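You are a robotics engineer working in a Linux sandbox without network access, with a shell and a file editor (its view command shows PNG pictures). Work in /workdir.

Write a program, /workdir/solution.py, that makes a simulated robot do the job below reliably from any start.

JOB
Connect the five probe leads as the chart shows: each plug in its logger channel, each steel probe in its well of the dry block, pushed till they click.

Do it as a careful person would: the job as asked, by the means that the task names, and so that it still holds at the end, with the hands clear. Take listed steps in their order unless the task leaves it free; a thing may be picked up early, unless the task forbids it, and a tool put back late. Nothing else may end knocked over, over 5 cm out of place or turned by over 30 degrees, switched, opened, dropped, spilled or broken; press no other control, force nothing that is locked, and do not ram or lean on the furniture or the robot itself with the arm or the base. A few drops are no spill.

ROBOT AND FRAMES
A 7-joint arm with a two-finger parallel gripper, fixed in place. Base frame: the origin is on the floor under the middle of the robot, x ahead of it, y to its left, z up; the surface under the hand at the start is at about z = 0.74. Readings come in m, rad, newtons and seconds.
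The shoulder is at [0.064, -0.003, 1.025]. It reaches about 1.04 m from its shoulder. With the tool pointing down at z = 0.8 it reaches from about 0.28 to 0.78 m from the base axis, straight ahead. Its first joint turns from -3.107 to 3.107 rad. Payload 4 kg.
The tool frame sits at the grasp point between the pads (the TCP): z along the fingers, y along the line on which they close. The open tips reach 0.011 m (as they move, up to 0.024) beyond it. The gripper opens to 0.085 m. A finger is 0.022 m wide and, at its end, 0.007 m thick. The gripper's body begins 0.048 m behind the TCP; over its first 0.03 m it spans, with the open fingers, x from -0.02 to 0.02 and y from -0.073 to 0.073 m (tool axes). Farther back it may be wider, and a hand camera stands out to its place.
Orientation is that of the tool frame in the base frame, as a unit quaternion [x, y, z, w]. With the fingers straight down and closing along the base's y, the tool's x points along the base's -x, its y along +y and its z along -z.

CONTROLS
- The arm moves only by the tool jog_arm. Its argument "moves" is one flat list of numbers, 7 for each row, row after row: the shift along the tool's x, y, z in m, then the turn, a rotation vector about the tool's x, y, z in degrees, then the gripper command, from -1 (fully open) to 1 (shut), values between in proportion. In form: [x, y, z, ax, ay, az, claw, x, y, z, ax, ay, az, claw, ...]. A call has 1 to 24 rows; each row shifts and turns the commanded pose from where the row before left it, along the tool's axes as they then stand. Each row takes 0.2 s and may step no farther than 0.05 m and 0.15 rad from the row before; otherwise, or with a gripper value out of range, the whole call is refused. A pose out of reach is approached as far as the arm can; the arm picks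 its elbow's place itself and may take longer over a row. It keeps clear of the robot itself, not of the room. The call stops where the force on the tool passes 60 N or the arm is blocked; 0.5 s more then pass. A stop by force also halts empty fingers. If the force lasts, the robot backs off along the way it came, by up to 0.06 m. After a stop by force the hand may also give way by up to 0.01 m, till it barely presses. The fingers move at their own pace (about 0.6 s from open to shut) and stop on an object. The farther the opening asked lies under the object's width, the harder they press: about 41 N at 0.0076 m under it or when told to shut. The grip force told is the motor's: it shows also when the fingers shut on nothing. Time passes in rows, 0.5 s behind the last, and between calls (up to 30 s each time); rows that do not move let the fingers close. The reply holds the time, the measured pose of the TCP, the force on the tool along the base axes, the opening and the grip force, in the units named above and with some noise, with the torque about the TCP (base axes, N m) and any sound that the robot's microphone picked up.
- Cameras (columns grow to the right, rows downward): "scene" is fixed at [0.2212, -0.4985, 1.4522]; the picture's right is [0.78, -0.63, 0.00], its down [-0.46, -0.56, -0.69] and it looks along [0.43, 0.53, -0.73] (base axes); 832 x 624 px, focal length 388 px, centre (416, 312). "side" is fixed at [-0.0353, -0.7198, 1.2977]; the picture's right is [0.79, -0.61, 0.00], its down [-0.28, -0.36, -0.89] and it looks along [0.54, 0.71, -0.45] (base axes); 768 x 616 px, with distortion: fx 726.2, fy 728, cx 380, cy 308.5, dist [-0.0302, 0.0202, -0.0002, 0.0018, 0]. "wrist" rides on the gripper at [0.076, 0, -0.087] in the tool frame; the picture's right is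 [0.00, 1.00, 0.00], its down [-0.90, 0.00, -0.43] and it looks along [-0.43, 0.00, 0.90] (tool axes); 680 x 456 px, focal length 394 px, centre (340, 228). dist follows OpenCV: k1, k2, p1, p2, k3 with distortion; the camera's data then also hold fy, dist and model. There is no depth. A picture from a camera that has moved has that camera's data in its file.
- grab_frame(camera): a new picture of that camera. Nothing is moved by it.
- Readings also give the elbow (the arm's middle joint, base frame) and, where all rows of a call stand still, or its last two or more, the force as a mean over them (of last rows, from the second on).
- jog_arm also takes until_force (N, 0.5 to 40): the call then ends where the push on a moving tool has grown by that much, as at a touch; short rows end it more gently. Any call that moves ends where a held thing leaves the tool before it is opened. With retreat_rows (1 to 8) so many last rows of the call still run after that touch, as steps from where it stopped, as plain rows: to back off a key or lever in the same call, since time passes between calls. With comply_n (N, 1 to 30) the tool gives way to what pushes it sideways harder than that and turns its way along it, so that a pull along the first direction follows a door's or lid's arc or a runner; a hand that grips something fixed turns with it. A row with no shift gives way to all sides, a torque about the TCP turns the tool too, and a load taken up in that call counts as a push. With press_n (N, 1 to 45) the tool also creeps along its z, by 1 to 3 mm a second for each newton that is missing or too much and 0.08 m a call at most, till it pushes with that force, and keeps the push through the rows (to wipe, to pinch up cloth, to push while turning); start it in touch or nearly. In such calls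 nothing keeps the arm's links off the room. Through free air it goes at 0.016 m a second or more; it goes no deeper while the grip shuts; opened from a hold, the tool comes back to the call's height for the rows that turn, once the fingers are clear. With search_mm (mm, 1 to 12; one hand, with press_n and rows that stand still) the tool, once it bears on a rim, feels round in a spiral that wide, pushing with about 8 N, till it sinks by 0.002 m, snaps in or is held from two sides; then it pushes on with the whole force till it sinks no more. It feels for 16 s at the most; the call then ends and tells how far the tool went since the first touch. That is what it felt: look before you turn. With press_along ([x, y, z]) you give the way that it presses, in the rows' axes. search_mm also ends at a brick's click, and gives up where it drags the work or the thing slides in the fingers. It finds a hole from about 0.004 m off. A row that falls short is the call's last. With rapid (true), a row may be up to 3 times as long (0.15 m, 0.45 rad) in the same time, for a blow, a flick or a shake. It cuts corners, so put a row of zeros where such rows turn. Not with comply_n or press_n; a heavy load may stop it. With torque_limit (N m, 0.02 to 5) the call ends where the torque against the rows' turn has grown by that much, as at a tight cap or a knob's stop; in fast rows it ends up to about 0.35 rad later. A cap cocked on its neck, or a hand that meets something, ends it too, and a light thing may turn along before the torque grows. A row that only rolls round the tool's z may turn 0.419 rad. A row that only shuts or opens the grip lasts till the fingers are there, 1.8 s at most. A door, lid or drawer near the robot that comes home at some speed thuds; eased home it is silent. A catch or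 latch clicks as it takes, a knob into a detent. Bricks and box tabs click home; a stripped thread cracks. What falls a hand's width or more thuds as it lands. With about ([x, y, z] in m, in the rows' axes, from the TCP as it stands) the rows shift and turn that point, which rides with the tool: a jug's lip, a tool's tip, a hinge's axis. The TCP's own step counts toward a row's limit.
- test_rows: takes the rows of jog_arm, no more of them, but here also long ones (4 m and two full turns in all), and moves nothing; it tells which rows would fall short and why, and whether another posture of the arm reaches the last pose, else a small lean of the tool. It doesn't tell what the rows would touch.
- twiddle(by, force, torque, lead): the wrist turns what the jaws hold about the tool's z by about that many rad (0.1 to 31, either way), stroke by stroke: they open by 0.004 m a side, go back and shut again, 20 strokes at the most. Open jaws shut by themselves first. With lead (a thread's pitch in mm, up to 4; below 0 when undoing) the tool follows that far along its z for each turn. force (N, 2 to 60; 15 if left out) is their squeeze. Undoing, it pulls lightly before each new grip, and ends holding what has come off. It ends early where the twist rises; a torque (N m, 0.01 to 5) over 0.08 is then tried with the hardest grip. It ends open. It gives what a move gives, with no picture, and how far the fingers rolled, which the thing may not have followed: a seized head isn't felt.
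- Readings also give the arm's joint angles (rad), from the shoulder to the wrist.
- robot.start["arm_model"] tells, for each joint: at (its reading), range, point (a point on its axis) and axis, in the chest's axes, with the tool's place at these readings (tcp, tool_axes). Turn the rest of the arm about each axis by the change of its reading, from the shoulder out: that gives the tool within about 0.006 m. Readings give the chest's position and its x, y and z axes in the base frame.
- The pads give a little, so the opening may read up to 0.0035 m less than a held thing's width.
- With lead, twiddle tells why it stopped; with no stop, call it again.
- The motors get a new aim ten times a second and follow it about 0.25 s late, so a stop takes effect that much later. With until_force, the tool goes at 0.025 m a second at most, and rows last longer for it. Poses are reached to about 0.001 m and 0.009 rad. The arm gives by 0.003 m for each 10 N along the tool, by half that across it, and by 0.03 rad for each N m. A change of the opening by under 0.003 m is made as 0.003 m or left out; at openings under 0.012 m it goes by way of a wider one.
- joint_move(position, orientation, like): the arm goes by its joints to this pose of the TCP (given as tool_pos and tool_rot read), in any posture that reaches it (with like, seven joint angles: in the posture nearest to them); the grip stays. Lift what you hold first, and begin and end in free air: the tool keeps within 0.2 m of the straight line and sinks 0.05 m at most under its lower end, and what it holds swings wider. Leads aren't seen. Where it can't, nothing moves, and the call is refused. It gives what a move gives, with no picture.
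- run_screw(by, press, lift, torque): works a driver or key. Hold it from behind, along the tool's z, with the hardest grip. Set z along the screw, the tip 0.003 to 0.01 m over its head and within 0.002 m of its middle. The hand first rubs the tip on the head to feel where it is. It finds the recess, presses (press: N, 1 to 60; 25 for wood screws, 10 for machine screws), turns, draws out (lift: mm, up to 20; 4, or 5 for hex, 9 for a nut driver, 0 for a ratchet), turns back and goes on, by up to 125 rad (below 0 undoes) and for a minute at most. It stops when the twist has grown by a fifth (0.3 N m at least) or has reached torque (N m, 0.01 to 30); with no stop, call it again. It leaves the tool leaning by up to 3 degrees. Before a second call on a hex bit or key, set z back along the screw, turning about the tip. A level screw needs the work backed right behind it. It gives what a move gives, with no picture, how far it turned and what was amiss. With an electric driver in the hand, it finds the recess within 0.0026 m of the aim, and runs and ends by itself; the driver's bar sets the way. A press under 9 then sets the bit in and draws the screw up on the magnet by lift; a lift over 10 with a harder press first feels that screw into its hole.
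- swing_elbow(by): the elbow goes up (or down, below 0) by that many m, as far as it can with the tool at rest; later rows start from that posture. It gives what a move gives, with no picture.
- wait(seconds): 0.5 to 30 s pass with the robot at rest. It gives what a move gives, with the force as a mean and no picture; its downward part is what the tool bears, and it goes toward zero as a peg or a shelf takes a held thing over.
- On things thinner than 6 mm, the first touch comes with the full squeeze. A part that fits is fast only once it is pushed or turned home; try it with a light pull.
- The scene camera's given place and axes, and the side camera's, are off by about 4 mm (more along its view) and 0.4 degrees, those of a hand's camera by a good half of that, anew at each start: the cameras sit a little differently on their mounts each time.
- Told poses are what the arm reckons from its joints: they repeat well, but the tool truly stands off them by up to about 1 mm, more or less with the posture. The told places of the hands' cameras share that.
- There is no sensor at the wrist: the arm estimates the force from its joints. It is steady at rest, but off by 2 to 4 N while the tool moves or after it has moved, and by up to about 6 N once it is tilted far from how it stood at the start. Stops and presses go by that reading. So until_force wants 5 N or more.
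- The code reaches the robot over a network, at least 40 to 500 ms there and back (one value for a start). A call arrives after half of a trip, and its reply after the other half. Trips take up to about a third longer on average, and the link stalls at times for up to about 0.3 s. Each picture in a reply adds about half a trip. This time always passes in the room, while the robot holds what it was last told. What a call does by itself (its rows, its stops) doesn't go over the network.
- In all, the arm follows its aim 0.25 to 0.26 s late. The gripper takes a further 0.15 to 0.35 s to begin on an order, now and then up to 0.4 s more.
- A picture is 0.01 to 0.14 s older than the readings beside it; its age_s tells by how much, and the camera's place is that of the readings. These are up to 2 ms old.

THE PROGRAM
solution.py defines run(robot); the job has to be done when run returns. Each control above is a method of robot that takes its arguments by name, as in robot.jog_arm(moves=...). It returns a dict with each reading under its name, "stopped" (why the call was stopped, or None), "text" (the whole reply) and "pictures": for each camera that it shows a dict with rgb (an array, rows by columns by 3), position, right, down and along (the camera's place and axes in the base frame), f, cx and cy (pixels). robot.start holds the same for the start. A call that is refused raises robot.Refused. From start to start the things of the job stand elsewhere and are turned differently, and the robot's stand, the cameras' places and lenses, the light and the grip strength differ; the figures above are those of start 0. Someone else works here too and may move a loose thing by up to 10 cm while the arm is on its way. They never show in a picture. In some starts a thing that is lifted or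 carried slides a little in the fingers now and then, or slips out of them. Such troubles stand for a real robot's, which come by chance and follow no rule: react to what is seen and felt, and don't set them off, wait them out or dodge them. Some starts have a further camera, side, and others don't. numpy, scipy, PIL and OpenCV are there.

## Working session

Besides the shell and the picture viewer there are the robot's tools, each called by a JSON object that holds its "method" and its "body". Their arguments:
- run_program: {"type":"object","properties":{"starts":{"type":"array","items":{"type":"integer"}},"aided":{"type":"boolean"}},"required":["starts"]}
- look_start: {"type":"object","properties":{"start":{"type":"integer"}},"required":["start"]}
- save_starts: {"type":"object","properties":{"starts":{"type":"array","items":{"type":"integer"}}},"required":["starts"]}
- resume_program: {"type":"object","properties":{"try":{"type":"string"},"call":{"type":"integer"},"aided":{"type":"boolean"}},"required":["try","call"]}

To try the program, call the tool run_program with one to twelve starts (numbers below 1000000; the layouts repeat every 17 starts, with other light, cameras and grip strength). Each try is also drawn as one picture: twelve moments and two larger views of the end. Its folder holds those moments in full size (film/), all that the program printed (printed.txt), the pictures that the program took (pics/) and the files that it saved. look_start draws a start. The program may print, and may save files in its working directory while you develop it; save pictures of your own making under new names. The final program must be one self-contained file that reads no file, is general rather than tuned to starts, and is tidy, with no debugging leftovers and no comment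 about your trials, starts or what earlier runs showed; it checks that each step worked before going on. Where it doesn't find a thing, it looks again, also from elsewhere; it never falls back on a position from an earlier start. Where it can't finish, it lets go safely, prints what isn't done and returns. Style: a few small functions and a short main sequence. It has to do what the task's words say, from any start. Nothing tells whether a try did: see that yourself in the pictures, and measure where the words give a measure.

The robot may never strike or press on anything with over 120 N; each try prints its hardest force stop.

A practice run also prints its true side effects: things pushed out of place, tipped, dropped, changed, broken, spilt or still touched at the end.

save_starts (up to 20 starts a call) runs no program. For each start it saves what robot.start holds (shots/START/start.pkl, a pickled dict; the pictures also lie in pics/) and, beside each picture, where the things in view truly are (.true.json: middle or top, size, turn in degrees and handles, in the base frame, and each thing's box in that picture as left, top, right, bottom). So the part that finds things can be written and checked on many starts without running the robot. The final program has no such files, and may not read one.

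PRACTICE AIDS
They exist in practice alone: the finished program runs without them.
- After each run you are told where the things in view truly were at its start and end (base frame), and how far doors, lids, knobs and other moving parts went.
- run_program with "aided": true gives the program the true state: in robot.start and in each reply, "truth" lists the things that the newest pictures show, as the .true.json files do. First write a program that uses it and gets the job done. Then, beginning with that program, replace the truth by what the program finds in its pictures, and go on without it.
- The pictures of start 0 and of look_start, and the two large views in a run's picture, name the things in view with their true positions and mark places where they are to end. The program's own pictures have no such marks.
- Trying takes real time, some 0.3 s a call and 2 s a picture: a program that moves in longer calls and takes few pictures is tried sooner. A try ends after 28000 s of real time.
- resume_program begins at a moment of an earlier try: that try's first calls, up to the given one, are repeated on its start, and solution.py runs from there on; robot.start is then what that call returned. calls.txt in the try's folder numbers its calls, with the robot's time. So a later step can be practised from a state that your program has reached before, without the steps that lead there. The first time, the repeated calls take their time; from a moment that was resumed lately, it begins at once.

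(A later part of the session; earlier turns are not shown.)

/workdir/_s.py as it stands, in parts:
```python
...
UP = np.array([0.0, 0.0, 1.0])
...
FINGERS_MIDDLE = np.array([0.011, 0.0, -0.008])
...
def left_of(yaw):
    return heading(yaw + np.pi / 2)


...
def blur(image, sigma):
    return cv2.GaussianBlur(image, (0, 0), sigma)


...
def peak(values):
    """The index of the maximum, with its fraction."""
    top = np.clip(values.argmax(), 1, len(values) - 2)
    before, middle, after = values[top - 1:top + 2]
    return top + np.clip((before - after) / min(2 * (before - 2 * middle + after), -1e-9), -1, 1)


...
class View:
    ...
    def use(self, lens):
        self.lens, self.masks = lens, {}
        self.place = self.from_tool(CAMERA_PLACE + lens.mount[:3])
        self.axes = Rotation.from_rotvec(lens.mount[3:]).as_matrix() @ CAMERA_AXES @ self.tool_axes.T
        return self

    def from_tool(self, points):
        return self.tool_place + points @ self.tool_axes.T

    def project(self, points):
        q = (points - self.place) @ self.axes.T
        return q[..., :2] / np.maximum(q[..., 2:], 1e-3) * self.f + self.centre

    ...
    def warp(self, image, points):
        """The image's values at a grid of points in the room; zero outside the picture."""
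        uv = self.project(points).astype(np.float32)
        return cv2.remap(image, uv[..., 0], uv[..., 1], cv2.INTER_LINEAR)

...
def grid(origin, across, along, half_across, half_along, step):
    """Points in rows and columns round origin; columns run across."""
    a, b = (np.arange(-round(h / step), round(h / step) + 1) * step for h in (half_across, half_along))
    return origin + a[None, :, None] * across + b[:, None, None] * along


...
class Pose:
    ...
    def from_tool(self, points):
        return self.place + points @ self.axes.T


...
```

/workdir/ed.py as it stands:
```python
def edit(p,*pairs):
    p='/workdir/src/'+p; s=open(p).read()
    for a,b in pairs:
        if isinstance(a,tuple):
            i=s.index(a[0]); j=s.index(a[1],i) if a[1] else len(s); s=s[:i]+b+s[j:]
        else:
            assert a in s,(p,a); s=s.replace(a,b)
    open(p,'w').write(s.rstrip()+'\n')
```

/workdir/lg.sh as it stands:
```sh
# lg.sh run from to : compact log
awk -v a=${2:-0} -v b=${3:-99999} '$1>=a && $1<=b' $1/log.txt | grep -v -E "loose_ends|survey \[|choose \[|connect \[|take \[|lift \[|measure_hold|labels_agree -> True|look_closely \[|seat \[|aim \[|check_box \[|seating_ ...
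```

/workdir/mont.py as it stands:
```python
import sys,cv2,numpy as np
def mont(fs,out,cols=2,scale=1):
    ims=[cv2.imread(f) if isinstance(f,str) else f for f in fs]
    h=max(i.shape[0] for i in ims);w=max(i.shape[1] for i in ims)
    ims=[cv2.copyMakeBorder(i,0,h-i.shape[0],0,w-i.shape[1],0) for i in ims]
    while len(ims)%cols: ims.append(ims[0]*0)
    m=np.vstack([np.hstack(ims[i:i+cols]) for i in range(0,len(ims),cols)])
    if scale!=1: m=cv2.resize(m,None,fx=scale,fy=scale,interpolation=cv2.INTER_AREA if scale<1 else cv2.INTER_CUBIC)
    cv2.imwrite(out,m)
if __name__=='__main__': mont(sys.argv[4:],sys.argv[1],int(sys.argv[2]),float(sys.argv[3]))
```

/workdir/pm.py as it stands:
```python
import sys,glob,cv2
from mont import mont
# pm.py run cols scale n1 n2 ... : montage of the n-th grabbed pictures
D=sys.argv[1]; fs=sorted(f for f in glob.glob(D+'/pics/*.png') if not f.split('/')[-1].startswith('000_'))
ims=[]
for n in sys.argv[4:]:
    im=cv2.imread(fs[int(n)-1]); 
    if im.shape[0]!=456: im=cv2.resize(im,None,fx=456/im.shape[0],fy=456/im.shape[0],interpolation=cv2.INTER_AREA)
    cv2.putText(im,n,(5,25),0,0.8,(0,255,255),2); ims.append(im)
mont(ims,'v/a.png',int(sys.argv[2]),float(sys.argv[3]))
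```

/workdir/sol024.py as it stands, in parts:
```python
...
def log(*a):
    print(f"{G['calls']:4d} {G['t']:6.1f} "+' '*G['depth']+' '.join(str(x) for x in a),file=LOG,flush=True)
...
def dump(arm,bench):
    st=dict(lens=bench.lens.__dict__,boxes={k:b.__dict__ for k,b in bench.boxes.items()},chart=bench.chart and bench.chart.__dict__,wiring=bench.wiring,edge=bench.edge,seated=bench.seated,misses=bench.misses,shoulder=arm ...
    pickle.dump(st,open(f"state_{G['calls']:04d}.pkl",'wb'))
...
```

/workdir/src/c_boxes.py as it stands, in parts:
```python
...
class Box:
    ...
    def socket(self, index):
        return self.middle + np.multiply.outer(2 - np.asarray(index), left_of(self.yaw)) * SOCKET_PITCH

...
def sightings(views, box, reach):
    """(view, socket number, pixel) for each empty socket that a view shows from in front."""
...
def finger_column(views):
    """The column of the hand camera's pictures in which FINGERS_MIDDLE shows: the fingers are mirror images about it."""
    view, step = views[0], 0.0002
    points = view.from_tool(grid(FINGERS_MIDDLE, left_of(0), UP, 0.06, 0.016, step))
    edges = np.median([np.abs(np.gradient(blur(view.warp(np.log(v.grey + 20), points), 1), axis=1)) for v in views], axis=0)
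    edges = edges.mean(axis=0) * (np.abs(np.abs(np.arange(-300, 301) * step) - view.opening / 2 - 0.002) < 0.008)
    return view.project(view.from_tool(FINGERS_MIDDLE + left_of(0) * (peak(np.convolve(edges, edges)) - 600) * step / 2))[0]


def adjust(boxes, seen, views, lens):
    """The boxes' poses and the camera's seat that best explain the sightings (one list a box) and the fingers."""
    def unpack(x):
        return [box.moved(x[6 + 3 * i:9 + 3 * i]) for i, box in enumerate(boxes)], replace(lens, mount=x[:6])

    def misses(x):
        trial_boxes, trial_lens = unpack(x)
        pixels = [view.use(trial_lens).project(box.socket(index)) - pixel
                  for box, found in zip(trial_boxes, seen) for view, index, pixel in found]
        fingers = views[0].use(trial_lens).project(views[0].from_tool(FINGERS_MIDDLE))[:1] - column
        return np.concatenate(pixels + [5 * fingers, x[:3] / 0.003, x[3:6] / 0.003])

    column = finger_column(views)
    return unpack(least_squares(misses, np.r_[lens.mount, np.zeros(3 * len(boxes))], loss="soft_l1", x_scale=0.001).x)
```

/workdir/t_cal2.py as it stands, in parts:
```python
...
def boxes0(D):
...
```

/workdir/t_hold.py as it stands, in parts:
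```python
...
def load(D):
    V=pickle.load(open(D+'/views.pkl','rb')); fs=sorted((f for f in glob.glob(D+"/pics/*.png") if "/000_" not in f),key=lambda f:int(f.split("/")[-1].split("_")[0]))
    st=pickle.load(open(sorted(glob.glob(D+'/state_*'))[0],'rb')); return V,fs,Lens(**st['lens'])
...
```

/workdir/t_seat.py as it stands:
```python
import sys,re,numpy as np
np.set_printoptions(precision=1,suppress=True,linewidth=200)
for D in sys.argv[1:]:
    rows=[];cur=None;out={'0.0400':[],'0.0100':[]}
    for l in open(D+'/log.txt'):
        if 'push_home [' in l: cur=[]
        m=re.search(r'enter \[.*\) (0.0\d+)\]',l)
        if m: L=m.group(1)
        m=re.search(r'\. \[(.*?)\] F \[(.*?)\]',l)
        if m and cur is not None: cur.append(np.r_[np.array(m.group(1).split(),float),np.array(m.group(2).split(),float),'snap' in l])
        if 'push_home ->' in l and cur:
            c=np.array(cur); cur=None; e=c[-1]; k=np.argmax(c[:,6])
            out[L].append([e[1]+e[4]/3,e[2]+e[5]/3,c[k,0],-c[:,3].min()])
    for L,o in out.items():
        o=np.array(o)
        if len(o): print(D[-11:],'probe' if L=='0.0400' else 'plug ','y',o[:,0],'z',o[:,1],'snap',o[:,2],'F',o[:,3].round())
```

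View /workdir/v/a.png

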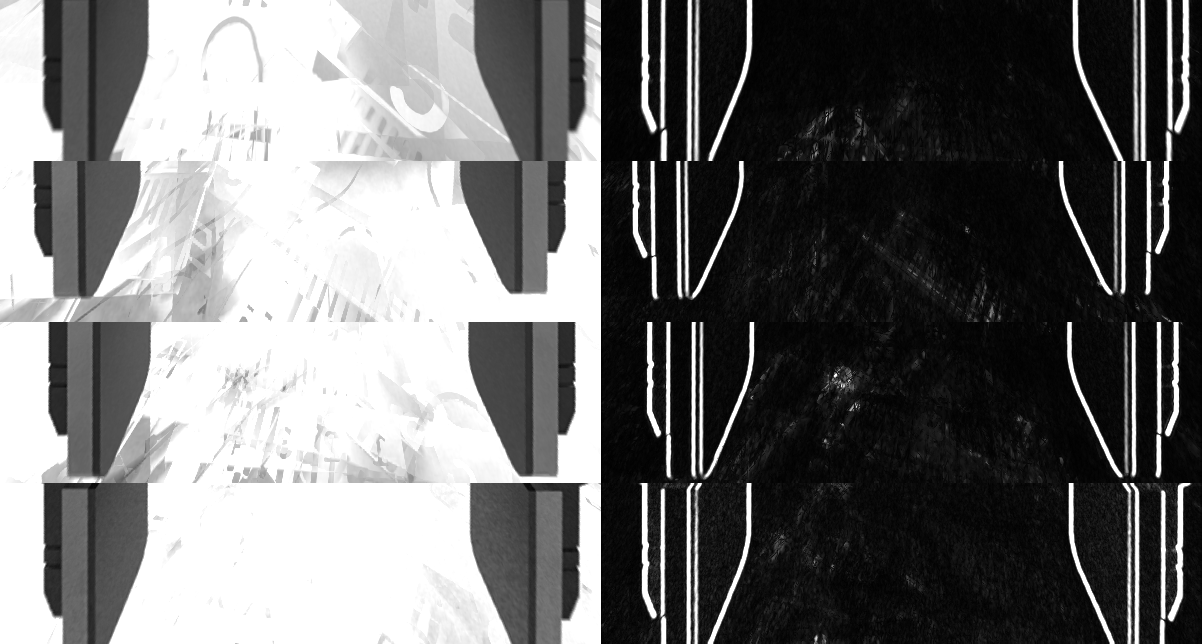

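```bash
cd /workdir && python3 - <<'E'
from ed import edit
edit('c_boxes.py',(('    view, step = views[0], 0.0002\n','def adjust('),'''    view, step = views[0], 0.0002
    points = view.from_tool(grid(FINGERS_MIDDLE, left_of(0), UP, 0.075, 0.02, step))
    edges = np.median([np.gradient(blur(view.warp(np.log(v.grey + 20), points), 1.5), axis=1) for v in views], axis=0)
    symmetry = sum(np.convolve(row, -row) for row in edges)
    return view.project(view.from_tool(FINGERS_MIDDLE + left_of(0) * (peak(symmetry) - edges.shape[1] + 1) * step / 2))[0]


'''))
E
sed -n '/def finger_column/,/^def adjust/p' src/c_boxes.py
sed -i 's/fs=sorted(f for f in glob.glob(D+.\/pics\/\*.png.) if not f.split(.\/.)\[-1\].startswith(.000_.))/fs=sorted((f for f in glob.glob(D+"\/pics\/*.png") if "\/000_" not in f),key=lambda f:int(f.split("\/")[-1].split("_")[0]))/' pm.py; grep -n fs= pm.py
cat > t_fc.py <<'E'
from t_cal2 import *
import os
for D in sys.argv[1:]:
    boxes,views,l,T=boxes0(D); old=load(D)[2]
    view, step = views[0], 0.0002
    points = view.from_tool(grid(FINGERS_MIDDLE, left_of(0), UP, 0.075, 0.02, step))
    edges = np.median([np.gradient(blur(view.warp(np.log(v.grey + 20), points), 1.5), axis=1) for v in views], axis=0)
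    sym = sum(np.convolve(row, -row) for row in edges); k=sym.argmax(); far=np.abs(np.arange(len(sym))-k)>10
    for reach in (0.007,0.003):
        seen=[sightings(views,b,reach) for b in boxes]
        boxes,l=adjust(boxes,seen,views,l); views=[v.use(l) for v in views]
    res=np.array([v.project(b.socket(i))-p for b,s in zip(boxes,seen) for v,i,p in s])
    pickle.dump(l.__dict__,open(D+'/lens3.pkl','wb'))
    print(D[5:],'%.2f ratio %.2f'%((peak(sym)-750)*0.1,sym[far].max()/sym[k]),(old.mount*1000).round(1),(l.mount*1000).round(1),len(res),res.std(0).round(2))
E
python3 t_fc.py runs/024_start* runs/023_start*
```

```text
def finger_column(views):
    """The column of the hand camera's pictures in which FINGERS_MIDDLE shows: the fingers are mirror images about it."""
    view, step = views[0], 0.0002
    points = view.from_tool(grid(FINGERS_MIDDLE, left_of(0), UP, 0.075, 0.02, step))
    edges = np.median([np.gradient(blur(view.warp(np.log(v.grey + 20), points), 1.5), axis=1) for v in views], axis=0)
    symmetry = sum(np.convolve(row, -row) for row in edges)
    return view.project(view.from_tool(FINGERS_MIDDLE + left_of(0) * (peak(symmetry) - edges.shape[1] + 1) * step / 2))[0]


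def adjust(boxes, seen, views, lens):
4:D=sys.argv[1]; fs=sorted((f for f in glob.glob(D+"/pics/*.png") if "/000_" not in f),key=lambda f:int(f.split("/")[-1].split("_")[0]))
024_start17 0.14 ratio 0.08 [-1.1 -0.5  2.9 -2.6 -1.9 -0.7] [-1.1 -0.3  2.9 -2.4 -1.8 -0.4] 32 [0.12 0.11]
024_start18 -0.10 ratio 0.11 [ 0.1  0.4 -3.2  2.6  0.4 -2. ] [ 0.1  0.3 -3.1  2.6  0.4 -2.1] 48 [0.11 0.16]
024_start19 0.14 ratio 0.09 [ 2.  -0.3 -3.  -1.4  0.5  0.2] [ 2.  -0.2 -3.  -1.4  0.5  0.4] 31 [0.14 0.22]
024_start20 -0.02 ratio 0.73 [ 0.5  0.8 -6.   3.7 -4.3  4.5] [ 0.5  0.8 -6.   3.7 -4.3  4.4] 52 [0.12 0.14]
024_start21 0.14 ratio 0.12 [-3.  -0.5  1.8  0.3 -1.  -0.4] [-2.9 -0.2  1.8  0.4 -1.   0.2] 27 [0.27 0.14]
024_start22 -0.01 ratio 0.53 [ 0.5  0.6  0.2  3.1 -2.1  9.5] [ 0.2 -0.4  0.2  3.1 -1.6  6.8] 35 [0.18 0.19]
024_start23 0.03 ratio 0.87 [-0.5 -1.4 -0.8  0.3  2.1 -1.5] [-0.5 -1.4 -0.8  0.3  2.1 -1.6] 41 [0.08 0.15]
024_start24 -0.03 ratio 0.06 [-0.6  0.4  5.1 -3.5  4.7  3.7] [-0.6  0.5  5.1 -3.5  4.7  3.9] 46 [0.24 0.14]
024_start25 0.04 ratio 0.07 [ 0.8  0.1 -0.4  4.   1.6 -1.2] [ 0.9  0.2 -0.5  4.   1.6 -1.1] 48 [0.16 0.11]
024_start26 0.08 ratio 0.12 [-1.1 -0.4 -0.9  4.4 -0.8  0. ] [-1.1 -0.2 -0.9  4.4 -0.8  0.3] 47 [0.14 0.19]
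024_start27 -0.00 ratio 0.62 [-0.7 -2.2 -2.2  0.3 -0.9 -2.9] [ 0.1 -0.3 -2.4  1.1 -1.8  1.3] 38 [0.19 0.15]
024_start29 0.00 ratio 0.61 [ 0.4 -2.6  0.9  3.3 -1.9 -0.8] [ 1.  -0.3  0.8  3.5 -1.6  2.8] 48 [0.22 0.17]
023_start0 0.14 ratio 0.15 [-1.1 -0.2 -1.6  1.5  0.1 -2.7] [-1.  -0.1 -1.6  1.5  0.1 -2.5] 31 [0.2  0.13]
023_start12 0.01 ratio 0.46 [ 0.6 -1.2 -2.  -1.8 -3.4 -1.8] [ 0.8 -0.5 -2.  -1.8 -3.4 -0.6] 50 [0.17 0.15]
023_start13 0.19 ratio 0.11 [-0.2 -0.5  0.3 -0.3 -0.4  0.7] [-0.2 -0.3  0.3 -0.2 -0.4  0.9] 14 [0.14 0.12]
023_start3 -0.00 ratio 0.34 [-2.6  1.5  0.1 -2.4  2.7 -5.7] [-2.8  0.6  0.1 -2.4  2.8 -7.3] 50 [0.1  0.18]
023_start6 0.05 ratio 0.15 [ 0.3 -0.7  2.5  0.4  0.2  0.3] [ 0.5 -0.1  2.5  0.4  0.1  1.4] 42 [0.17 0.11]
023_start9 -0.00 ratio 0.54 [ 2.3 -3.1 -2.2 -2.2 -5.4 -3.6] [ 2.3 -3.1 -2.2 -2.2 -5.4 -3.7] 47 [0.24 0.22]
```

```bash
cd /workdir && sed -i 's/UP, 0.075, 0.02, step/UP, 0.064, 0.014, step/' src/c_boxes.py t_fc.py && sed -i 's/-750)/-640)/; s/    edges = np.median/    assert view.contains(view.project(points),3).all()\n    edges = np.median/' t_fc.py && python3 t_fc.py runs/024_start* runs/023_start*
```

```text
024_start17 0.31 ratio 0.16 [-1.1 -0.5  2.9 -2.6 -1.9 -0.7] [-1.1 -0.5  2.9 -2.6 -1.9 -0.7] 32 [0.12 0.1 ]
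024_start18 -0.22 ratio 0.21 [ 0.1  0.4 -3.2  2.6  0.4 -2. ] [ 0.1  0.4 -3.2  2.6  0.4 -2. ] 48 [0.1  0.16]
024_start19 0.28 ratio 0.17 [ 2.  -0.3 -3.  -1.4  0.5  0.2] [ 2.  -0.2 -3.  -1.4  0.5  0.3] 31 [0.14 0.22]
024_start20 -1.46 ratio 0.24 [ 0.5  0.8 -6.   3.7 -4.3  4.5] [ 0.5  0.7 -6.   3.6 -4.3  4.3] 52 [0.12 0.14]
024_start21 0.44 ratio 0.21 [-3.  -0.5  1.8  0.3 -1.  -0.4] [-3.  -0.5  1.8  0.3 -1.  -0.3] 27 [0.27 0.14]
024_start22 2.83 ratio 0.24 [ 0.5  0.6  0.2  3.1 -2.1  9.5] [-0.6 -3.   0.3  2.7 -0.6  1.3] 35 [0.13 0.16]
024_start23 1.63 ratio 0.24 [-0.5 -1.4 -0.8  0.3  2.1 -1.5] [-0.5 -1.3 -0.8  0.3  2.1 -1.4] 41 [0.07 0.14]
024_start24 -0.07 ratio 0.18 [-0.6  0.4  5.1 -3.5  4.7  3.7] [-0.7  0.4  5.1 -3.5  4.7  3.7] 46 [0.25 0.14]
024_start25 0.12 ratio 0.23 [ 0.8  0.1 -0.4  4.   1.6 -1.2] [ 0.8  0.1 -0.4  4.   1.6 -1.2] 48 [0.15 0.11]
024_start26 0.25 ratio 0.23 [-1.1 -0.4 -0.9  4.4 -0.8  0. ] [-1.1 -0.3 -0.9  4.4 -0.8  0. ] 47 [0.13 0.19]
024_start27 2.20 ratio 0.24 [-0.7 -2.2 -2.2  0.3 -0.9 -2.9] [-0.7 -2.1 -2.2  0.3 -1.  -2.6] 38 [0.19 0.17]
024_start29 2.32 ratio 0.23 [ 0.4 -2.6  0.9  3.3 -1.9 -0.8] [ 0.4 -2.5  0.9  3.3 -1.8 -0.6] 48 [0.13 0.15]
023_start0 0.33 ratio 0.23 [-1.1 -0.2 -1.6  1.5  0.1 -2.7] [-1.1 -0.2 -1.6  1.5  0.1 -2.7] 31 [0.2  0.13]
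023_start12 0.86 ratio 0.21 [ 0.6 -1.2 -2.  -1.8 -3.4 -1.8] [ 0.7 -1.2 -2.  -1.8 -3.4 -1.7] 50 [0.18 0.16]
023_start13 0.34 ratio 0.19 [-0.2 -0.5  0.3 -0.3 -0.4  0.7] [-0.2 -0.4  0.3 -0.3 -0.4  0.7] 14 [0.14 0.12]
023_start3 -0.79 ratio 0.24 [-2.6  1.5  0.1 -2.4  2.7 -5.7] [-2.6  1.4  0.1 -2.4  2.8 -5.8] 50 [0.13 0.17]
023_start6 0.63 ratio 0.16 [ 0.3 -0.7  2.5  0.4  0.2  0.3] [ 0.3 -0.6  2.5  0.4  0.2  0.4] 42 [0.17 0.11]
023_start9 2.46 ratio 0.22 [ 2.3 -3.1 -2.2 -2.2 -5.4 -3.6] [ 2.3 -3.  -2.1 -2.2 -5.4 -3.4] 47 [0.23 0.22]
```

```bash
cd /workdir && W=200 bash lg.sh runs/024_start21 180 292 | grep -v OPT
```

```text
 184 312.0 view 45 P([0.4633 0.0499 0.9896] y-0.27 t-0.00 r-0.00) q3,7 -0.489 2.583
 184 312.0 connect -> [yellow [0.3872 0.3754 0.74 ]]
 187 316.8 view 46 P([0.375 0.3704 1.0095] y0.45 t-0.01 r-0.00) q3,7 -0.693 2.447
 191 321.5 view 47 P([0.515 0.2944 1.05 ] y0.16 t-0.00 r-0.00) q3,7 -0.599 2.501
 193 323.4 view 48 P([0.3367 0.2578 1.0484] y0.32 t0.01 r-0.00) q3,7 -0.75 2.524
 195 327.0 view 49 P([ 0.3351 -0.0534 1.0503] y-0.61 t-0.20 r-0.09) q3,7 -0.316 2.667
 197 330.0 view 50 P([ 0.3663 -0.3723 1.0492] y-1.30 t-0.00 r-0.00) q3,7 0.026 2.735
 199 331.9 view 51 P([ 0.5437 -0.3999 1.0494] y-1.11 t-0.00 r0.00) q3,7 -0.024 2.724
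 202 337.6 view 52 P([ 0.693 -0.4383 1.0501] y-0.99 t0.37 r0.16) q3,7 -0.038 2.721
 204 339.7 view 53 P([ 0.4995 -0.5393 1.0501] y-1.30 t0.16 r0.07) q3,7 -0.021 2.724
 206 342.4 view 54 P([ 0.5361 -0.2431 1.0498] y-0.89 t-0.00 r-0.00) q3,7 -0.112 2.686
 208 344.4 view 55 P([ 0.3182 -0.1948 1.0485] y-1.07 t-0.07 r-0.03) q3,7 -0.07 2.714
 210 347.5 view 56 P([0.3239 0.0943 1.0492] y-0.08 t-0.20 r-0.10) q3,7 -0.539 2.62
 212 349.5 view 57 P([0.5186 0.1404 1.0495] y-0.12 t0.00 r-0.00) q3,7 -0.506 2.541
 214 352.3 view 58 P([0.4642 0.4285 1.0507] y0.40 t-0.00 r0.01) q3,7 -0.562 2.539
 216 354.6 view 59 P([0.6647 0.3389 1.0513] y0.10 t0.16 r0.07) q3,7 -0.471 2.632
 216 354.6 choose -> [G(E(yellow [0.3809 0.3101] y0.72 q1977) P([0.3733 0.2995 0.7663] y0.72 t0.14 r0.00) direct=True c11.97) [0.4558 0.0898 0.782 ]]
 219 365.1 view 60 P([0.3733 0.3006 0.8755] y0.72 t0.14 r0.01) q3,7 -0.641 2.623
 219 365.1 look_closely -> G(E(yellow [0.3807 0.3096] y0.73 q2254) P([0.3733 0.2988 0.7663] y0.73 t0.14 r0.00) direct=True c10.33)
 224 373.9 . jog_arm [0.373, 0.299, 0.7689] [0.6, 0.1, 2.6] ["UNTIL row 5
 225 375.1 take -> G(E(yellow [0.3807 0.3096] y0.73 q2254) P([0.3737 0.298 0.7689] y0.73 t0.14 r-0.00) direct=True c10.33)
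 226 376.2 TRUE probe tip true-est [-1. 0.6 -3.8] pitch true -10.0 est 0.0 dyaw 5.2
 226 376.2 lift -> H(yellow probe [-0.0246 0. 0.0256] t0.140)
 226 376.2 carry_tethered [ [0.4558 0.0898 0.782 ] P([ 0.3692 -0.1121 0.9189] y-6.36 t0.14 r0.00)]
 232 401.7 scene 61 seat
 233 401.7 view 62 P([ 0.3699 -0.1124 0.9177] y-6.36 t0.13 r0.00) q3,7 0.337 -2.684
 233 401.7 aim -> [ 0.4377 -0.0968 0.782 ]
 236 406.5 view 63 P([ 0.3563 -0.0911 0.8034] y-6.36 t0.14 r-0.00) q3,7 0.101 -2.445
 236 406.5 TRUE probe tip true-est [-4.8 1. 2.3] pitch true -10.0 est -8.2 dyaw 6.3
 236 406.5 line_up -> P([ 0.4017 -0.0942 0.8001] y-6.36 t0.28 r0.00)
 236 406.5 enter [ P([ 0.4017 -0.0942 0.8001] y-6.36 t0.28 r0.00) 0.0400]
 237 409.1 . [-46.2 0.1 1.3] F [-0.5 -1.5 0.3] M [0.23 0.01 0.09] op 0.0144 {'until_force': 9} []
 238 409.8 . [-44.7 0.3 -0.6] F [ 0.4 -1.3 0.4] M [0.22 0.15 0.05] op 0.0144 {} []
 239 410.6 . [-44.7 0.2 -0.5] F [ 0.3 -0.8 -0.7] M [0.16 0.11 0.04] op 0.0144 {} []
 240 411.4 . [-44.9 0. -0.1] F [0.4 0. 0. ] M [ 0.08 0.18 -0.02] op 0.0144 {} []
 241 413.5 . [-30.9 -0.4 -0.9] F [-4. -1.3 -1.1] M [ 0. 0.1 -0.15] op 0.0144 {'until_force': 6} []
 241 413.5 enter -> True
 242 414.5 . [-26. -0.6 -0.2] F [ 0. -0.3 -2. ] M [-0.03 0.07 -0.13] op 0.0144 {} []
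 243 415.4 . [-23.4 -0.1 -0.3] F [-5.5 -1.1 -1.2] M [-0.04 -0.15 -0.17] op 0.0144 {} []
 244 416.4 . [-23.3 -0. -0.2] F [-13.3 -1.1 1.4] M [-0.07 -0.18 -0.17] op 0.0144 {} []
 245 417.3 . [-23.2 -0. -0.1] F [-19.7 -1.1 1.6] M [-0.12 -0.03 -0.15] op 0.0144 {} []
 246 418.5 . [-18.3 2.1 -1. ] F [-16. 0.1 -2. ] M [ 0.16 0.2 -0.25] op 0.0144 {} []
 247 419.4 . [-14.8 2.7 -1.5] F [-18.3 1.7 -4.5] M [-0.04 -0.17 -0.3 ] op 0.0144 {} []
 248 420.4 . [-14.5 2.7 -1.5] F [-25.3 0.1 1.1] M [-0.04 -0.27 -0.31] op 0.0144 {} []
 249 421.4 . [-8.3 4.8 -2.1] F [-20.8 1.8 -2.5] M [ 0.03 -0.02 -0.47] op 0.0149 {} []
 250 422.3 . [-3.3 7.4 -2.6] F [-14.2 6.1 -5.9] M [ 0.19 0.41 -0.74] op 0.0149 {} []
 251 423.3 . [-1. 8.3 -3.5] F [-21.4 1.8 0. ] M [ 0.17 -0.03 -0.44] op 0.0149 {} []
 252 424.2 . [ 6.2 10.9 -3.2] F [-14.6 6.8 -2.1] M [-0. 0.15 -0.76] op 0.0152 {} []
 253 425.2 . [ 6.2 11. -3.2] F [-21.7 1.5 0.1] M [ 0.07 0.16 -0.76] op 0.0156 {} []
 254 426.2 . [15.1 14.2 -3.3] F [-13. 5. -5.8] M [ 0.13 0.18 -0.82] op 0.0159 {} []
 255 427.1 . [15. 14.3 -3.5] F [-7.9 2. -3.3] M [ 0.16 0.13 -0.72] op 0.0159 {} []
 256 428.1 . [14.9 14.3 -3.6] F [-4.1 1.3 -4.5] M [ 0.17 0.11 -0.69] op 0.0159 {} []
 256 428.1 push_home -> False
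 256 428.1 draw_out [ P([ 0.4017 -0.0942 0.8001] y-6.36 t0.28 r0.00) 0.0400]
 257 429.0 . [14.9 14.3 -3.6] F [ 0.5 1.1 -2. ] M [ 0.15 -0.01 -0.63] op 0.0159 {} []
 258 430.0 . [14.9 14.4 -3.6] F [ 5.8 1.3 -3.2] M [ 0.09 0.01 -0.66] op 0.0159 {} []
 259 430.9 . [14.9 14.2 -3.5] F [10.4 1.9 -2.5] M [-0.1 -0.1 -0.67] op 0.0164 {} []
 260 431.9 . [13.7 13.6 -3.3] F [12.2 -1.1 -2.4] M [ 0.08 -0.2 -0.54] op 0.0159 {} []
 261 432.9 . [11.6 12.8 -3.4] F [14.6 -0.6 -0.2] M [-0.09 0. -0.57] op 0.0159 {} []
 262 433.9 . [ 9.1 11.8 -3.5] F [14.8 -1.5 -0.4] M [-0. -0.1 -0.48] op 0.0156 {} []
 263 434.8 . [ 6. 10.9 -3.4] F [16. -1.7 -0.4] M [-0.1 -0.01 -0.54] op 0.0156 {} []
 264 435.8 . [-5.7 9.5 -5.9] F [ 1.8 -5.5 -0.3] M [-0.01 0.24 -0.4 ] op 0.0149 {} []
 265 436.7 . [-9.7 11.1 -6.3] F [-0.1 -2.2 0. ] M [ 0.34 0.03 -0.01] op 0.0144 {} []
 266 437.7 . [-12.4 10.6 -6.4] F [ 0.6 0. -0.1] M [ 0.05 0.14 -0.03] op 0.0144 {} []
 267 438.6 . [-15.9 10. -6.6] F [ 0.7 -0.1 0.6] M [ 0.03 0.16 -0.01] op 0.0144 {} []
 268 439.6 . [-18.7 10. -6.8] F [ 1. -0.2 0.3] M [ 0.06 0.17 -0.03] op 0.0144 {} []
 269 440.5 . [-21.6 9.6 -6.2] F [ 0.5 -1.3 -0.2] M [0.23 0.09 0.02] op 0.0144 {} []
 270 441.5 . [-25.1 9.8 -6.3] F [ 0.5 -0.4 -0.2] M [ 0.11 0.1 -0.02] op 0.0144 {} []
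 271 442.4 . [-27.9 9.1 -6.3] F [ 0.8 -0.6 -0.2] M [ 0.18 0.14 -0.05] op 0.0144 {} []
 272 443.4 . [-30.5 9.4 -6.2] F [ 0. -0.3 -0.6] M [ 0.16 0.03 -0.06] op 0.0144 {} []
 273 444.4 . [-33.6 8.8 -6.5] F [ 0.7 -0.3 -0.5] M [ 0.12 0.17 -0.06] op 0.0144 {} []
 274 445.3 . [-37.3 9.7 -6.6] F [ 1. -1.3 -0.1] M [0.24 0.18 0.03] op 0.0144 {} []
 275 446.3 . [-39.8 8.9 -6.6] F [ 1.4 -0.7 -0.7] M [0.12 0.26 0.01] op 0.0144 {} []
 276 447.3 . [-42.3 8.4 -7.2] F [ 0. -0.4 -0.7] M [ 0.07 -0.01 -0.03] op 0.0144 {} []
 276 447.3 . SWIVEL [-1.11, 0.808, -1.129, 2.525, -1.365, -0.675, -1.545] [0.3601, -0.0826, 0.7929]
 277 448.7 . [-44. 8.1 -6.8] F [-0.5 -0. -0.5] M [ 0.06 -0.09 -0.12] op 0.0144 {} []
 277 448.7 . SWIVEL [-1.199, 1.152, -1.496, 2.527, -1.464, -1.14, -1.466] [0.3584, -0.0828, 0.7933]
 277 448.7 draw_out -> True
 278 450.0 !! seat the yellow probe did not click into its socket
 278 450.0 set_down [ G(E(yellow [0.3807 0.3096] y0.73 q2254) P([0.3737 0.298 0.7689] y0.73 t0.14 r-0.00) direct=True c10.33) [0.4558 0.0898 0.782 ]]
 278 450.0 carry_tethered [ [0.4558 0.0898 0.782 ] P([0.4199 0.246 0.9109] y-4.49 t0.14 r-0.00)]
 279 455.8 . SWIVEL [-0.707, 0.962, -1.95, 1.874, -2.503, -1.726, -0.396] [0.3085, 0.0757, 1.0115]
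 282 467.7 set_down -> [0.4199 0.246 0.74 ]
 282 467.7 !! connect the yellow probe did not click into its socket
 286 473.9 view 64 P([0.463 0.051 0.9901] y-5.75 t-0.00 r-0.00) q3,7 -1.693 -0.51
 289 478.0 view 65 P([ 0.4328 -0.1779 0.9896] y-6.33 t-0.00 r0.00) q3,7 -1.721 -0.534
 289 478.0 box moved probe [12.8 7.2] -5.5
 289 478.0 comb [ yellow probe]
```

```bash
cd /workdir && W=130 bash lg.sh runs/024_start21 555 590 | grep -v OPT;  W=130 bash lg.sh runs/024_start21 660 687 | grep -v OPT; W=130 bash lg.sh runs/024_start21 758 783 | grep -v OPT; W=130 bash lg.sh runs/024_start21 845 880 | grep -v OPT
```

```text
 556 944.5 view 119 P([0.3547 0.3228 0.8662] y-3.58 t0.13 r-0.00) q3,7 0.559 -0.747
 556 944.5 long_pin_edges -> 0.66027266
 556 944.5 TRUE probe tip true-est [-0.3 -0.8 -0.2] pitch true 0.0 est 0.1 dyaw 0.1
 556 944.5 lift -> H(green probe [-0.0197 -0. 0.0219] t0.132)
 556 944.5 landing_spot -> [ 0.38 -0.4873 0.74 ]
 556 944.5 carry_hanging [ H(green probe [-0.0197 -0. 0.0219] t0.132) [0.4481 0.4189 0.747 ] [ 0.38 -0.4873 0.74 ]]
 565 975.4 scene 120 seat
 566 975.4 view 121 P([ 0.3727 -0.2179 0.9158] y-6.46 t0.14 r-0.00) q3,7 1.215 -1.974
 566 975.4 aim -> [ 0.4307 -0.2477 0.782 ]
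 569 980.3 view 122 P([ 0.3557 -0.2344 0.8001] y-6.46 t0.13 r-0.00) q3,7 0.885 -1.543
 569 980.3 TRUE probe tip true-est [ 0.1 0.1 -0.1] pitch true 3.0 est 2.8 dyaw 0.1
 569 980.3 line_up -> P([ 0.4094 -0.2439 0.8012] y-6.46 t0.08 r0.00)
 569 980.3 enter [ P([ 0.4094 -0.2439 0.8012] y-6.46 t0.08 r0.00) 0.0400]
 570 981.5 . [-46. 0.2 0.4] F [-0.3 -0.1 -0.2] M [-0.03 0.06 -0.1 ] op 0.0144 {'until_force': 9} []
 571 982.2 . [-45.4 0.4 -0.3] F [-0.9 -0.5 -0.2] M [ 0.04 -0.07 -0.05] op 0.0144 {} []
 572 984.6 . [-28.9 -0.5 0.3] F [-1.7 -1.7 -2.6] M [-0.07 0.01 -0.11] op 0.0144 {'until_force': 6} []
 572 984.6 enter -> True
 573 985.5 . [-24.4 -0.8 0.3] F [-1.9 -2.4 -0.7] M [ 0.03 -0.15 -0.12] op 0.0144 {} []
 574 986.5 . [-22.8 -0.5 -0. ] F [-4.1 -1.3 -1.7] M [-0.05 0.1 -0.12] op 0.0144 {} []
 575 987.5 . [-17.7 -0.5 0.5] F [-2.5 -2.7 -3.1] M [ 0.03 0.02 -0.05] op 0.0144 {} []
 576 988.4 . [-16.5 -0.4 0.6] F [-8.6 -2.1 -2.1] M [ 0.04 -0.04 -0.04] op 0.0144 {} []
 577 989.4 . [-14.6 -0.6 0.5] F [-12.5 -1.2 0.4] M [-0.05 -0.14 -0.02] op 0.0144 {} []
 578 990.3 . [-13.5 -0.5 0.2] F [-15.8 -1. -0.5] M [ 0.05 -0.13 0.05] op 0.0144 {} []
 579 991.3 . [-10.4 -1.2 0.4] F [-18.5 -4. -2.1] M [0.06 0.12 0.08] op 0.0144 {} []
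 580 992.2 . [-7.5 -2.3 -0.2] F [-20. -2.8 -3.5] M [-0.18 -0.07 0.09] op 0.0144 {} []
 581 993.2 . [-4.5 -3.4 -0.1] F [-21.8 -4. -1.7] M [-0.23 0.21 0.39] op 0.0144 {} []
 582 994.1 . [-0.1 -5.4 -0.3] F [-20.7 -4.7 -3.6] M [-0.27 0.56 0.55] op 0.0149 {} []
 583 995.1 . [ 3.5 -6.8 -0.2] F [-21.6 -6.3 -3.8] M [-0.28 0.43 0.74] op 0.0152 {} []
 584 996.0 . [ 6.9 -8.1 -0.4] F [-21.8 -7.8 -3.9] M [-0.05 0.3 0.81] op 0.0159 {} []
 585 997.0 . [ 9.6 -9. -0.7] F [-25. -5.4 -1.5] M [-0.05 0.21 0.76] op 0.0159 {} []
 586 998.0 . [ 9.4 -8.9 -0.8] F [-8.4 -4.8 -7. ] M [-0.27 0.11 0.65] op 0.0159 {} []
 587 998.9 . [ 9.4 -9. -0.9] F [-4. -4.3 -4.5] M [-0.15 0.1 0.77] op 0.0159 {} []
 587 998.9 push_home -> False
 587 998.9 draw_out [ P([ 0.4094 -0.2439 0.8012] y-6.46 t0.08 r0.00) 0.0400]
 588 999.9 . [ 9.3 -9.1 -0.9] F [ 1.3 -0.8 -4.1] M [-0.13 0.03 0.78] op 0.0159 {} []
 589 1000.8 . [ 9.3 -9. -0.9] F [ 6.4 -1. -3.4] M [-0.02 -0.16 0.93] op 0.0159 {} []
 590 1001.8 . [ 8.9 -8.9 -0.5] F [ 9.6 -0.4 -3.4] M [-0.04 -0.39 0.81] op 0.0159 {} []
 662 1131.0 scene 134 seat
 663 1131.0 view 135 P([ 0.3789 -0.2227 0.9157] y-6.44 t0.15 r-0.00) q3,7 1.087 -2.007
 663 1131.0 aim -> [ 0.4367 -0.2524 0.782 ]
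 666 1135.9 view 136 P([ 0.3604 -0.2412 0.802 ] y-6.43 t0.14 r-0.00) q3,7 0.791 -1.585
 666 1135.9 TRUE probe tip true-est [-0.5 -0.4 1.2] pitch true 1.0 est 0.7 dyaw -9.4
 666 1135.9 line_up -> P([ 0.4136 -0.2491 0.8012] y-6.43 t0.12 r0.00)
 666 1135.9 enter [ P([ 0.4136 -0.2491 0.8012] y-6.43 t0.12 r0.00) 0.0400]
 667 1137.0 . [-45.8 0.1 -0.1] F [-0.4 -0.3 0.2] M [ 0.03 0.06 -0.07] op 0.0144 {'until_force': 9} []
 668 1137.8 . [-44.3 0. -0.1] F [ 0.7 -0.6 0.1] M [ 0.14 0.22 -0.06] op 0.0144 {} []
 669 1138.6 . [-45.6 0.1 -0.3] F [-0.3 -0. -1. ] M [ 0.08 0.07 -0.11] op 0.0144 {} []
 670 1139.3 . [-44.5 0.5 -0.3] F [-0.6 -0.1 -0.5] M [ 0.06 0.05 -0.09] op 0.0144 {} []
 671 1141.5 . [-29.2 -0.6 0.1] F [-0.9 -0.5 -1.3] M [ 0.1 -0.02 -0.03] op 0.0144 {'until_force': 6} []
 671 1141.5 enter -> True
 672 1142.4 . [-25.9 -0.5 -0.1] F [-0.7 -0.9 -2.7] M [ 0.14 -0.04 -0.03] op 0.0144 {} []
 673 1143.4 . [-23. -0.6 -0.4] F [-3.8 0.2 -0.3] M [-0.03 -0. -0.01] op 0.0144 {} []
 674 1144.3 . [-20.7 -0.2 -0.3] F [-8. 0.1 1.6] M [-0.02 -0.21 0.01] op 0.0144 {} []
 675 1145.3 . [-16.2 -0.3 -0.1] F [-5.8 -0.8 -1.1] M [-0.04 0.01 -0.06] op 0.0144 {} []
 676 1146.3 . [-15.5 -0.6 0.1] F [-11.7 -0.3 1.6] M [-0.07 0.05 -0.07] op 0.0144 {} []
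 677 1147.2 . [-14. -0.3 0. ] F [-16.8 -0.9 0.4] M [ 0.01 0.05 -0.03] op 0.0144 {} []
 678 1148.2 . [-10.9 -1.7 0.2] F [-16.3 -0.8 -1.3] M [-0.09 0.22 -0.12] op 0.0144 {} []
 679 1149.1 . [-8. -2. -0.4] F [-19.3 -1.6 -1. ] M [-0.16 0.18 -0.13] op 0.0144 {} []
 680 1150.1 . [-3.7 -3.2 -0.4] F [-19.8 -2.8 -1.7] M [-0.1 0.14 0.17] op 0.0149 {} []
 681 1151.0 . [-0.7 -4.3 -0.5] F [-20.2 -5.2 -1.4] M [0.05 0.27 0.55] op 0.0149 {} []
 682 1152.0 . [ 2.7 -5.6 -0.8] F [-21.3 -3.7 -2.7] M [-0.2 0.41 0.67] op 0.0152 {} []
 683 1153.0 . [ 5.8 -6.9 -0.7] F [-24.3 -5.3 -3.1] M [0.05 0.39 0.67] op 0.0156 {} []
 684 1153.9 . [14.6 -9.2 -0.8] F [-14.2 -5.8 -3.1] M [-0.21 0.39 0.74] op 0.0164 {} []
 685 1154.9 . [14.5 -9.1 -0.8] F [-5.4 -4.5 -5.2] M [-0.26 0.33 0.6 ] op 0.0164 {} []
 686 1155.8 . [14.5 -9.2 -0.8] F [-2.9 -3.5 -4.1] M [-0.05 0.2 0.69] op 0.0164 {} []
 686 1155.8 push_home -> False
 686 1155.8 draw_out [ P([ 0.4136 -0.2491 0.8012] y-6.43 t0.12 r0.00) 0.0400]
 687 1156.8 . [14.5 -9.3 -0.8] F [ 1.2 -2.6 -1.3] M [0.03 0.14 0.85] op 0.0164 {} []
 759 1274.2 scene 148 seat
 760 1274.2 view 149 P([ 0.3808 -0.2287 0.9169] y-6.41 t0.14 r0.00) q3,7 0.817 -2.131
 760 1274.2 aim -> [ 0.4429 -0.2568 0.782 ]
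 763 1279.2 view 150 P([ 0.3671 -0.2478 0.8026] y-6.41 t0.14 r-0.00) q3,7 0.572 -1.733
 763 1279.2 TRUE probe tip true-est [-0.7 0.5 1.1] pitch true 6.0 est 6.0 dyaw -10.6
 763 1279.2 aim-model [-0.1 0.1 0. ] hole-aim None
 763 1279.2 line_up -> P([ 0.4225 -0.2542 0.8019] y-6.41 t0.03 r0.00)
 763 1279.2 enter [ P([ 0.4225 -0.2542 0.8019] y-6.41 t0.03 r0.00) 0.0400]
 764 1280.4 . [-46. 0.6 -0.1] F [-0.2 0.4 -0.6] M [ 0.04 -0.01 -0.1 ] op 0.0144 {'until_force': 9} []
 765 1281.1 . [-44.3 -0.4 -0.2] F [ 0.5 -0.7 0.8] M [ 0.19 0.03 -0.11] op 0.0144 {} []
 766 1281.9 . [-45.9 0.4 1. ] F [-0. -1.2 0.4] M [ 0.22 -0.02 -0.11] op 0.0144 {} []
 767 1282.6 . [-44.3 -0.4 -0.4] F [-1.3 -0.9 -0.7] M [ 0.18 -0.2 -0.1 ] op 0.0144 {} []
 768 1284.8 . [-29.5 -0.2 -0.8] F [-0.2 -2.9 -2.5] M [ 0.13 0.06 -0.16] op 0.0144 {'until_force': 6} []
 768 1284.8 enter -> True
 769 1285.7 . [-24.6 0. -0.5] F [-0. -2.1 -0.8] M [ 0.07 0.06 -0.18] op 0.0144 {} []
 770 1286.8 . [-22.8 -0.4 -0.1] F [-5. -1.3 0.4] M [-0.03 -0.14 -0.19] op 0.0144 {} []
 771 1287.8 . [-21.5 0. 0.1] F [-7.6 -3. -1.4] M [ 0.01 0.01 -0.24] op 0.0144 {} []
 772 1288.7 . [-17. -0.3 -0.3] F [-5.3 -3.8 -2.4] M [ 0.04 0.2 -0.3 ] op 0.0144 {} []
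 773 1289.7 . [-15.9 -0.5 -0.2] F [-10.3 -2.9 -1.7] M [ 0.03 0.09 -0.26] op 0.0144 {} []
 774 1290.7 . [-14.5 -0.3 0. ] F [-15.4 -1.9 -0.4] M [-0.07 0.2 -0.22] op 0.0144 {} []
 775 1291.6 . [-13. -0.3 0. ] F [-19.6 -2.9 -0.2] M [ 0.01 0.33 -0.24] op 0.0144 {} []
 776 1292.6 . [-5.6 -3. -0.4] F [-11.7 -6.8 -6. ] M [-0.09 0.45 0.14] op 0.0144 {} []
 777 1293.5 . [-5.5 -3.1 -0.4] F [-19.6 -3.5 -2.2] M [-0.12 0.25 0.3 ] op 0.0144 {} []
 778 1294.5 . [-2.7 -4. -0.5] F [-22.1 -4.3 0. ] M [-0.11 0.3 0.44] op 0.0149 {} []
 779 1295.4 . [ 1.3 -5.3 -0.9] F [-22.7 -5.4 -2.8] M [-0.29 0.28 0.78] op 0.0152 {} []
 780 1296.4 . [ 7.9 -7.2 -0.9] F [-17. -8. -4.5] M [-0.2 0.42 0.86] op 0.0156 {} []
 781 1297.3 . [ 7.8 -7.1 -0.9] F [-5.5 -7.4 -8.2] M [-0.27 0.31 0.82] op 0.0156 {} []
 782 1298.3 . [ 7.8 -7.2 -1. ] F [-4. -5.1 -4.5] M [-0.24 0.25 0.96] op 0.0156 {} []
 782 1298.3 push_home -> False
 782 1298.3 draw_out [ P([ 0.4225 -0.2542 0.8019] y-6.41 t0.03 r0.00) 0.0400]
 783 1299.2 . [ 7.8 -7.2 -0.9] F [ 1.4 -4.1 -4.8] M [-0.18 -0.02 0.96] op 0.0156 {} []
 849 1408.9 scene 162 seat
 850 1408.9 view 163 P([ 0.3871 -0.2296 0.9166] y-6.41 t0.14 r-0.00) q3,7 1.185 -1.916
 850 1408.9 aim -> [ 0.4459 -0.2579 0.782 ]
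 853 1414.0 view 164 P([ 0.3701 -0.2483 0.8014] y-6.41 t0.14 r0.00) q3,7 0.892 -1.525
 853 1414.0 TRUE probe tip true-est [-0.5 0.1 0.7] pitch true 0.0 est -0.2 dyaw 0.5
 853 1414.0 line_up -> P([ 0.4233 -0.2553 0.8016] y-6.41 t0.14 r0.00)
 853 1414.0 enter [ P([ 0.4233 -0.2553 0.8016] y-6.41 t0.14 r0.00) 0.0400]
 854 1415.1 . [-46.2 0.9 0. ] F [-1.1 -0.8 -0.6] M [-0.01 -0.1 -0.06] op 0.0149 {'until_force': 9} []
 855 1415.9 . [-44.7 -1. -0.2] F [-1.1 -0.4 0.1] M [-0.05 -0.12 -0.05] op 0.0149 {} []
 856 1416.6 . [-44.5 0.6 0.6] F [ 0.2 -0.7 0.2] M [ 0.05 0.02 -0.06] op 0.0149 {} []
 857 1417.4 . [-45.4 -0.1 0.1] F [ 0.7 -0.7 -0.1] M [ 0.05 0.06 -0.02] op 0.0149 {} []
 858 1419.9 . [-29.7 -0.5 -0.4] F [-1.2 -1.8 -0.4] M [ 0.1 -0.11 0.02] op 0.0149 {'until_force': 6} []
 858 1419.9 enter -> True
 859 1420.9 . [-25.3 -0.3 -0.6] F [-1.4 -0.4 0.5] M [-0.09 -0.11 -0.14] op 0.0149 {} []
 860 1421.8 . [-22.8 -0.3 -0.3] F [-4.2 -0.9 0.1] M [-0.02 -0.09 -0.14] op 0.0149 {} []
 861 1422.8 . [-21.2 -0.1 -0.1] F [-8.1 -0.4 1.6] M [-0.16 0.01 -0.16] op 0.0149 {} []
 862 1423.8 . [-16.9 0.1 0.1] F [-6.6 -2.2 -1.5] M [-0.03 0.1 -0.21] op 0.0149 {} []
 863 1424.7 . [-15.1 -0.2 -0.4] F [-11.7 -1.4 0.5] M [-0.09 0.03 -0.23] op 0.0149 {} []
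 864 1425.7 . [-14.2 -0.4 -0.2] F [-16.1 -2.1 1.1] M [-0.02 0.09 -0.21] op 0.0149 {} []
 865 1426.6 . [-10.2 -0.3 0.1] F [-17.9 -1. 1.1] M [-0.05 -0.01 -0.21] op 0.0149 {} []
 866 1427.6 . [-6.7 -0.1 -0.4] F [-17.9 -1.2 2.7] M [-0.06 0.17 -0.21] op 0.0149 {} []
 867 1428.5 . [-4. -0.2 0.1] F [-17.7 -2.9 -1. ] M [-0.02 0.26 -0.22] op 0.0149 {} []
 868 1429.5 . [ 0.5 -0.6 -0.4] F [-18.9 -2.1 -0.5] M [-0.06 0.21 -0.15] op 0.0149 {} []
 869 1430.5 . [ 3. -0.6 -0.3] F [-19.6 -2.7 -1.5] M [-0.03 0.23 -0.14] op 0.0149 {} ['heard: snap']
 870 1431.4 . [ 2.9 -0.5 -0.6] F [-7.8 -1.5 -2.6] M [-0.14 0.23 -0.2 ] op 0.0149 {} []
 871 1432.4 . [ 2.8 -0.5 -0.8] F [-1.8 -2.1 -4. ] M [-0.14 0.16 -0.22] op 0.0149 {} []
 871 1432.4 push_home -> True
 876 1439.0 view 165 P([ 0.4589 -0.1784 0.9895] y-6.30 t0.00 r-0.00) q3,7 1.196 -2.213
 876 1439.0 connect -> [green [ 0.3956 -0.4736 0.74 ]]
 879 1443.7 view 166 P([ 0.3838 -0.4662 1.0095] y-6.84 t-0.00 r-0.00) q3,7 1.134 -2.281
 879 1443.7 choose -> [G(E(green [ 0.363 -0.3974] y5.05 q1233) P([ 0.3604 -0.3901 0.7663] y-1.23 t0.14 r0.00) direct=True c0.00) [
```

```bash
cd /workdir && python3 t_seat.py runs/024_start{17,18,19,20,21,23,24,25,26,27,29} | cut -c1-260; python3 pm.py runs/024_start21 3 0.7 46 60 61 62 63 65
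```

```text
024_start17 probe y [-0.4 -0.4 -0.3 -0.1 -1. ] z [-1.7 -2.3 -2.9 -2.  -1.9] snap [ 1.8 -0.3  2.3  1.1  1.8] F [21. 14. 22. 17. 16.]
024_start17 plug  y [-1.2 -0.4 -0.6 -1.1  1. ] z [-0.4 -2.  -0.9 -1.9  0.9] snap [1.4 1.  1.5 0.4 0.9] F [12. 12. 13.  8. 13.]
024_start18 probe y [-1.6 -1.3 -1.9 -1.8 -1.4] z [-2.1 -2.2 -3.  -2.6 -1.6] snap [2.1 1.9 2.6 3.8 0.8] F [16. 15. 19. 18. 19.]
024_start18 plug  y [-1.2 -0.8 -0.6 -1.1 -1. ] z [-1.  -1.6 -0.4 -2.  -1.4] snap [1.3 1.7 2.1 2.4 2.3] F [12. 11. 11. 14.  8.]
024_start19 probe y [-0.2 -0.1 -0.5 -0.   0.2] z [-2.  -2.5 -2.7 -1.2 -3.2] snap [1.  0.9 0.7 0.6 0.1] F [13. 13. 20. 13. 21.]
024_start19 plug  y [-1.  -0.4  0.  -0.8 -0.7] z [-1.7 -0.1 -2.1 -2.2 -2.6] snap [ 2.2 -0.4  1.4  2.   1.3] F [10.  8. 12. 10. 16.]
024_start20 probe y [-0.5 -0.7 -0.7 -0.5  0.3] z [-2.2 -2.9 -2.2 -1.9 -2.1] snap [1.7 1.  2.4 1.7 2.1] F [15. 22. 14. 17. 16.]
024_start20 plug  y [-0.  -0.4  0.1 -0.5 -0.5] z [-2.6 -2.1 -0.4 -2.6 -2. ] snap [1.  1.5 1.9 1.  1.6] F [12. 13. 12. 11. 16.]
024_start21 probe y [ -1.   14.7   0.2  -0.6 -10.4 -10.4  -8.9  -1.2   0. ] z [-1.7 -5.1 -2.1 -1.8 -2.4 -2.2 -2.5 -2.1 -1.9] snap [  2.5 -26.    1.7   2.4 -24.4 -25.9 -24.6   3.    2.3] F [12. 25. 17. 16. 25. 24. 23. 20. 15.]
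024_start21 plug  y [-0.7 -0.2 -1.1  0.8 -0.1] z [-2.9 -1.8 -2.  -1.2 -2.3] snap [2.7 2.1 2.4 2.2 1.4] F [12. 15. 11.  9. 10.]
024_start23 probe y [-0.2 -0.3 -0.3 -1.   0.3 -2.2] z [-0.9 -1.8 -4.  -1.1 -3.2 -0.9] snap [  1.    1.1   3.1   0.9 -25.2   0.4] F [18. 11. 21. 20. 33. 17.]
024_start23 plug  y [-0.6 -0.  -0.6 -1.8 -0.5] z [-1.5 -0.6 -0.6 -2.  -0.8] snap [ 1.3 -0.1 -0.2  1.9  0.4] F [ 9. 12.  8. 15.  9.]
024_start24 probe y [-0.   0.1  0.1 -0.6 -0.2] z [-2.3 -1.2 -1.2 -1.5 -1.4] snap [2.3 0.7 2.1 1.6 1.2] F [20. 22. 19. 22. 12.]
024_start24 plug  y [ 0.4  0.5 -0.4 -1.9 -0.3] z [-1.4 -1.  -1.   0.7  0.4] snap [ 1.2  1.4  0.9  2.2 -0.1] F [12. 10. 11. 16. 13.]
024_start25 probe y [ 0.9  1.1  0.1 -0.2  0.2] z [-2.7 -2.1 -1.9  3.5 -1.8] snap [2.5 1.3 1.2 1.1 2.5] F [23. 16. 19. 22. 14.]
024_start25 plug  y [ 0.3  0.2 -0.  -0.7 -0.3] z [-1.2 -1.3 -1.5 -2.3 -1.7] snap [1.4 2.2 2.3 3.1 1.6] F [ 9. 13. 11. 14. 10.]
024_start26 probe y [-0.2 -0.9 -0.4  0.2 -0.7] z [-2.5 -2.4 -1.8 -2.3 -2.1] snap [2.4 2.  1.3 2.3 1.1] F [16. 19. 11. 19. 18.]
024_start26 plug  y [ 1.2 -0.3 -0.3  0.4  0.2] z [-0.4 -1.5 -1.4 -0.7 -1.7] snap [1.6 1.5 2.3 0.4 1.9] F [10. 11. 13. 13. 12.]
024_start27 probe y [ 0.2  0.4 -0.3  0.9 -0.2] z [-2.9 -1.8 -2.4 -1.2 -2.3] snap [1.7 1.2 3.4 2.2 2.7] F [18. 18. 18. 14. 18.]
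024_start27 plug  y [ 0.6 -0.9  0.2 -0.6 -0.7] z [-1.5 -2.3 -0.5 -0.6 -0.9] snap [1.  3.6 0.8 2.  2.1] F [12. 12. 10.  9.  6.]
024_start29 probe y [-0.5 -0.4 -0.3 -0.8 -0.6] z [-1.7 -1.7  1.  -0.8 -2.2] snap [2.2 2.8 3.  2.2 2.2] F [11. 16. 20. 20. 20.]
024_start29 plug  y [-0.5  0.1 -0.7 -0.2 -0.1] z [-2.  -0.6 -1.1 -1.7 -0.7] snap [2.6 1.9 2.7 2.  2.1] F [16. 11. 11. 11. 10.]
```

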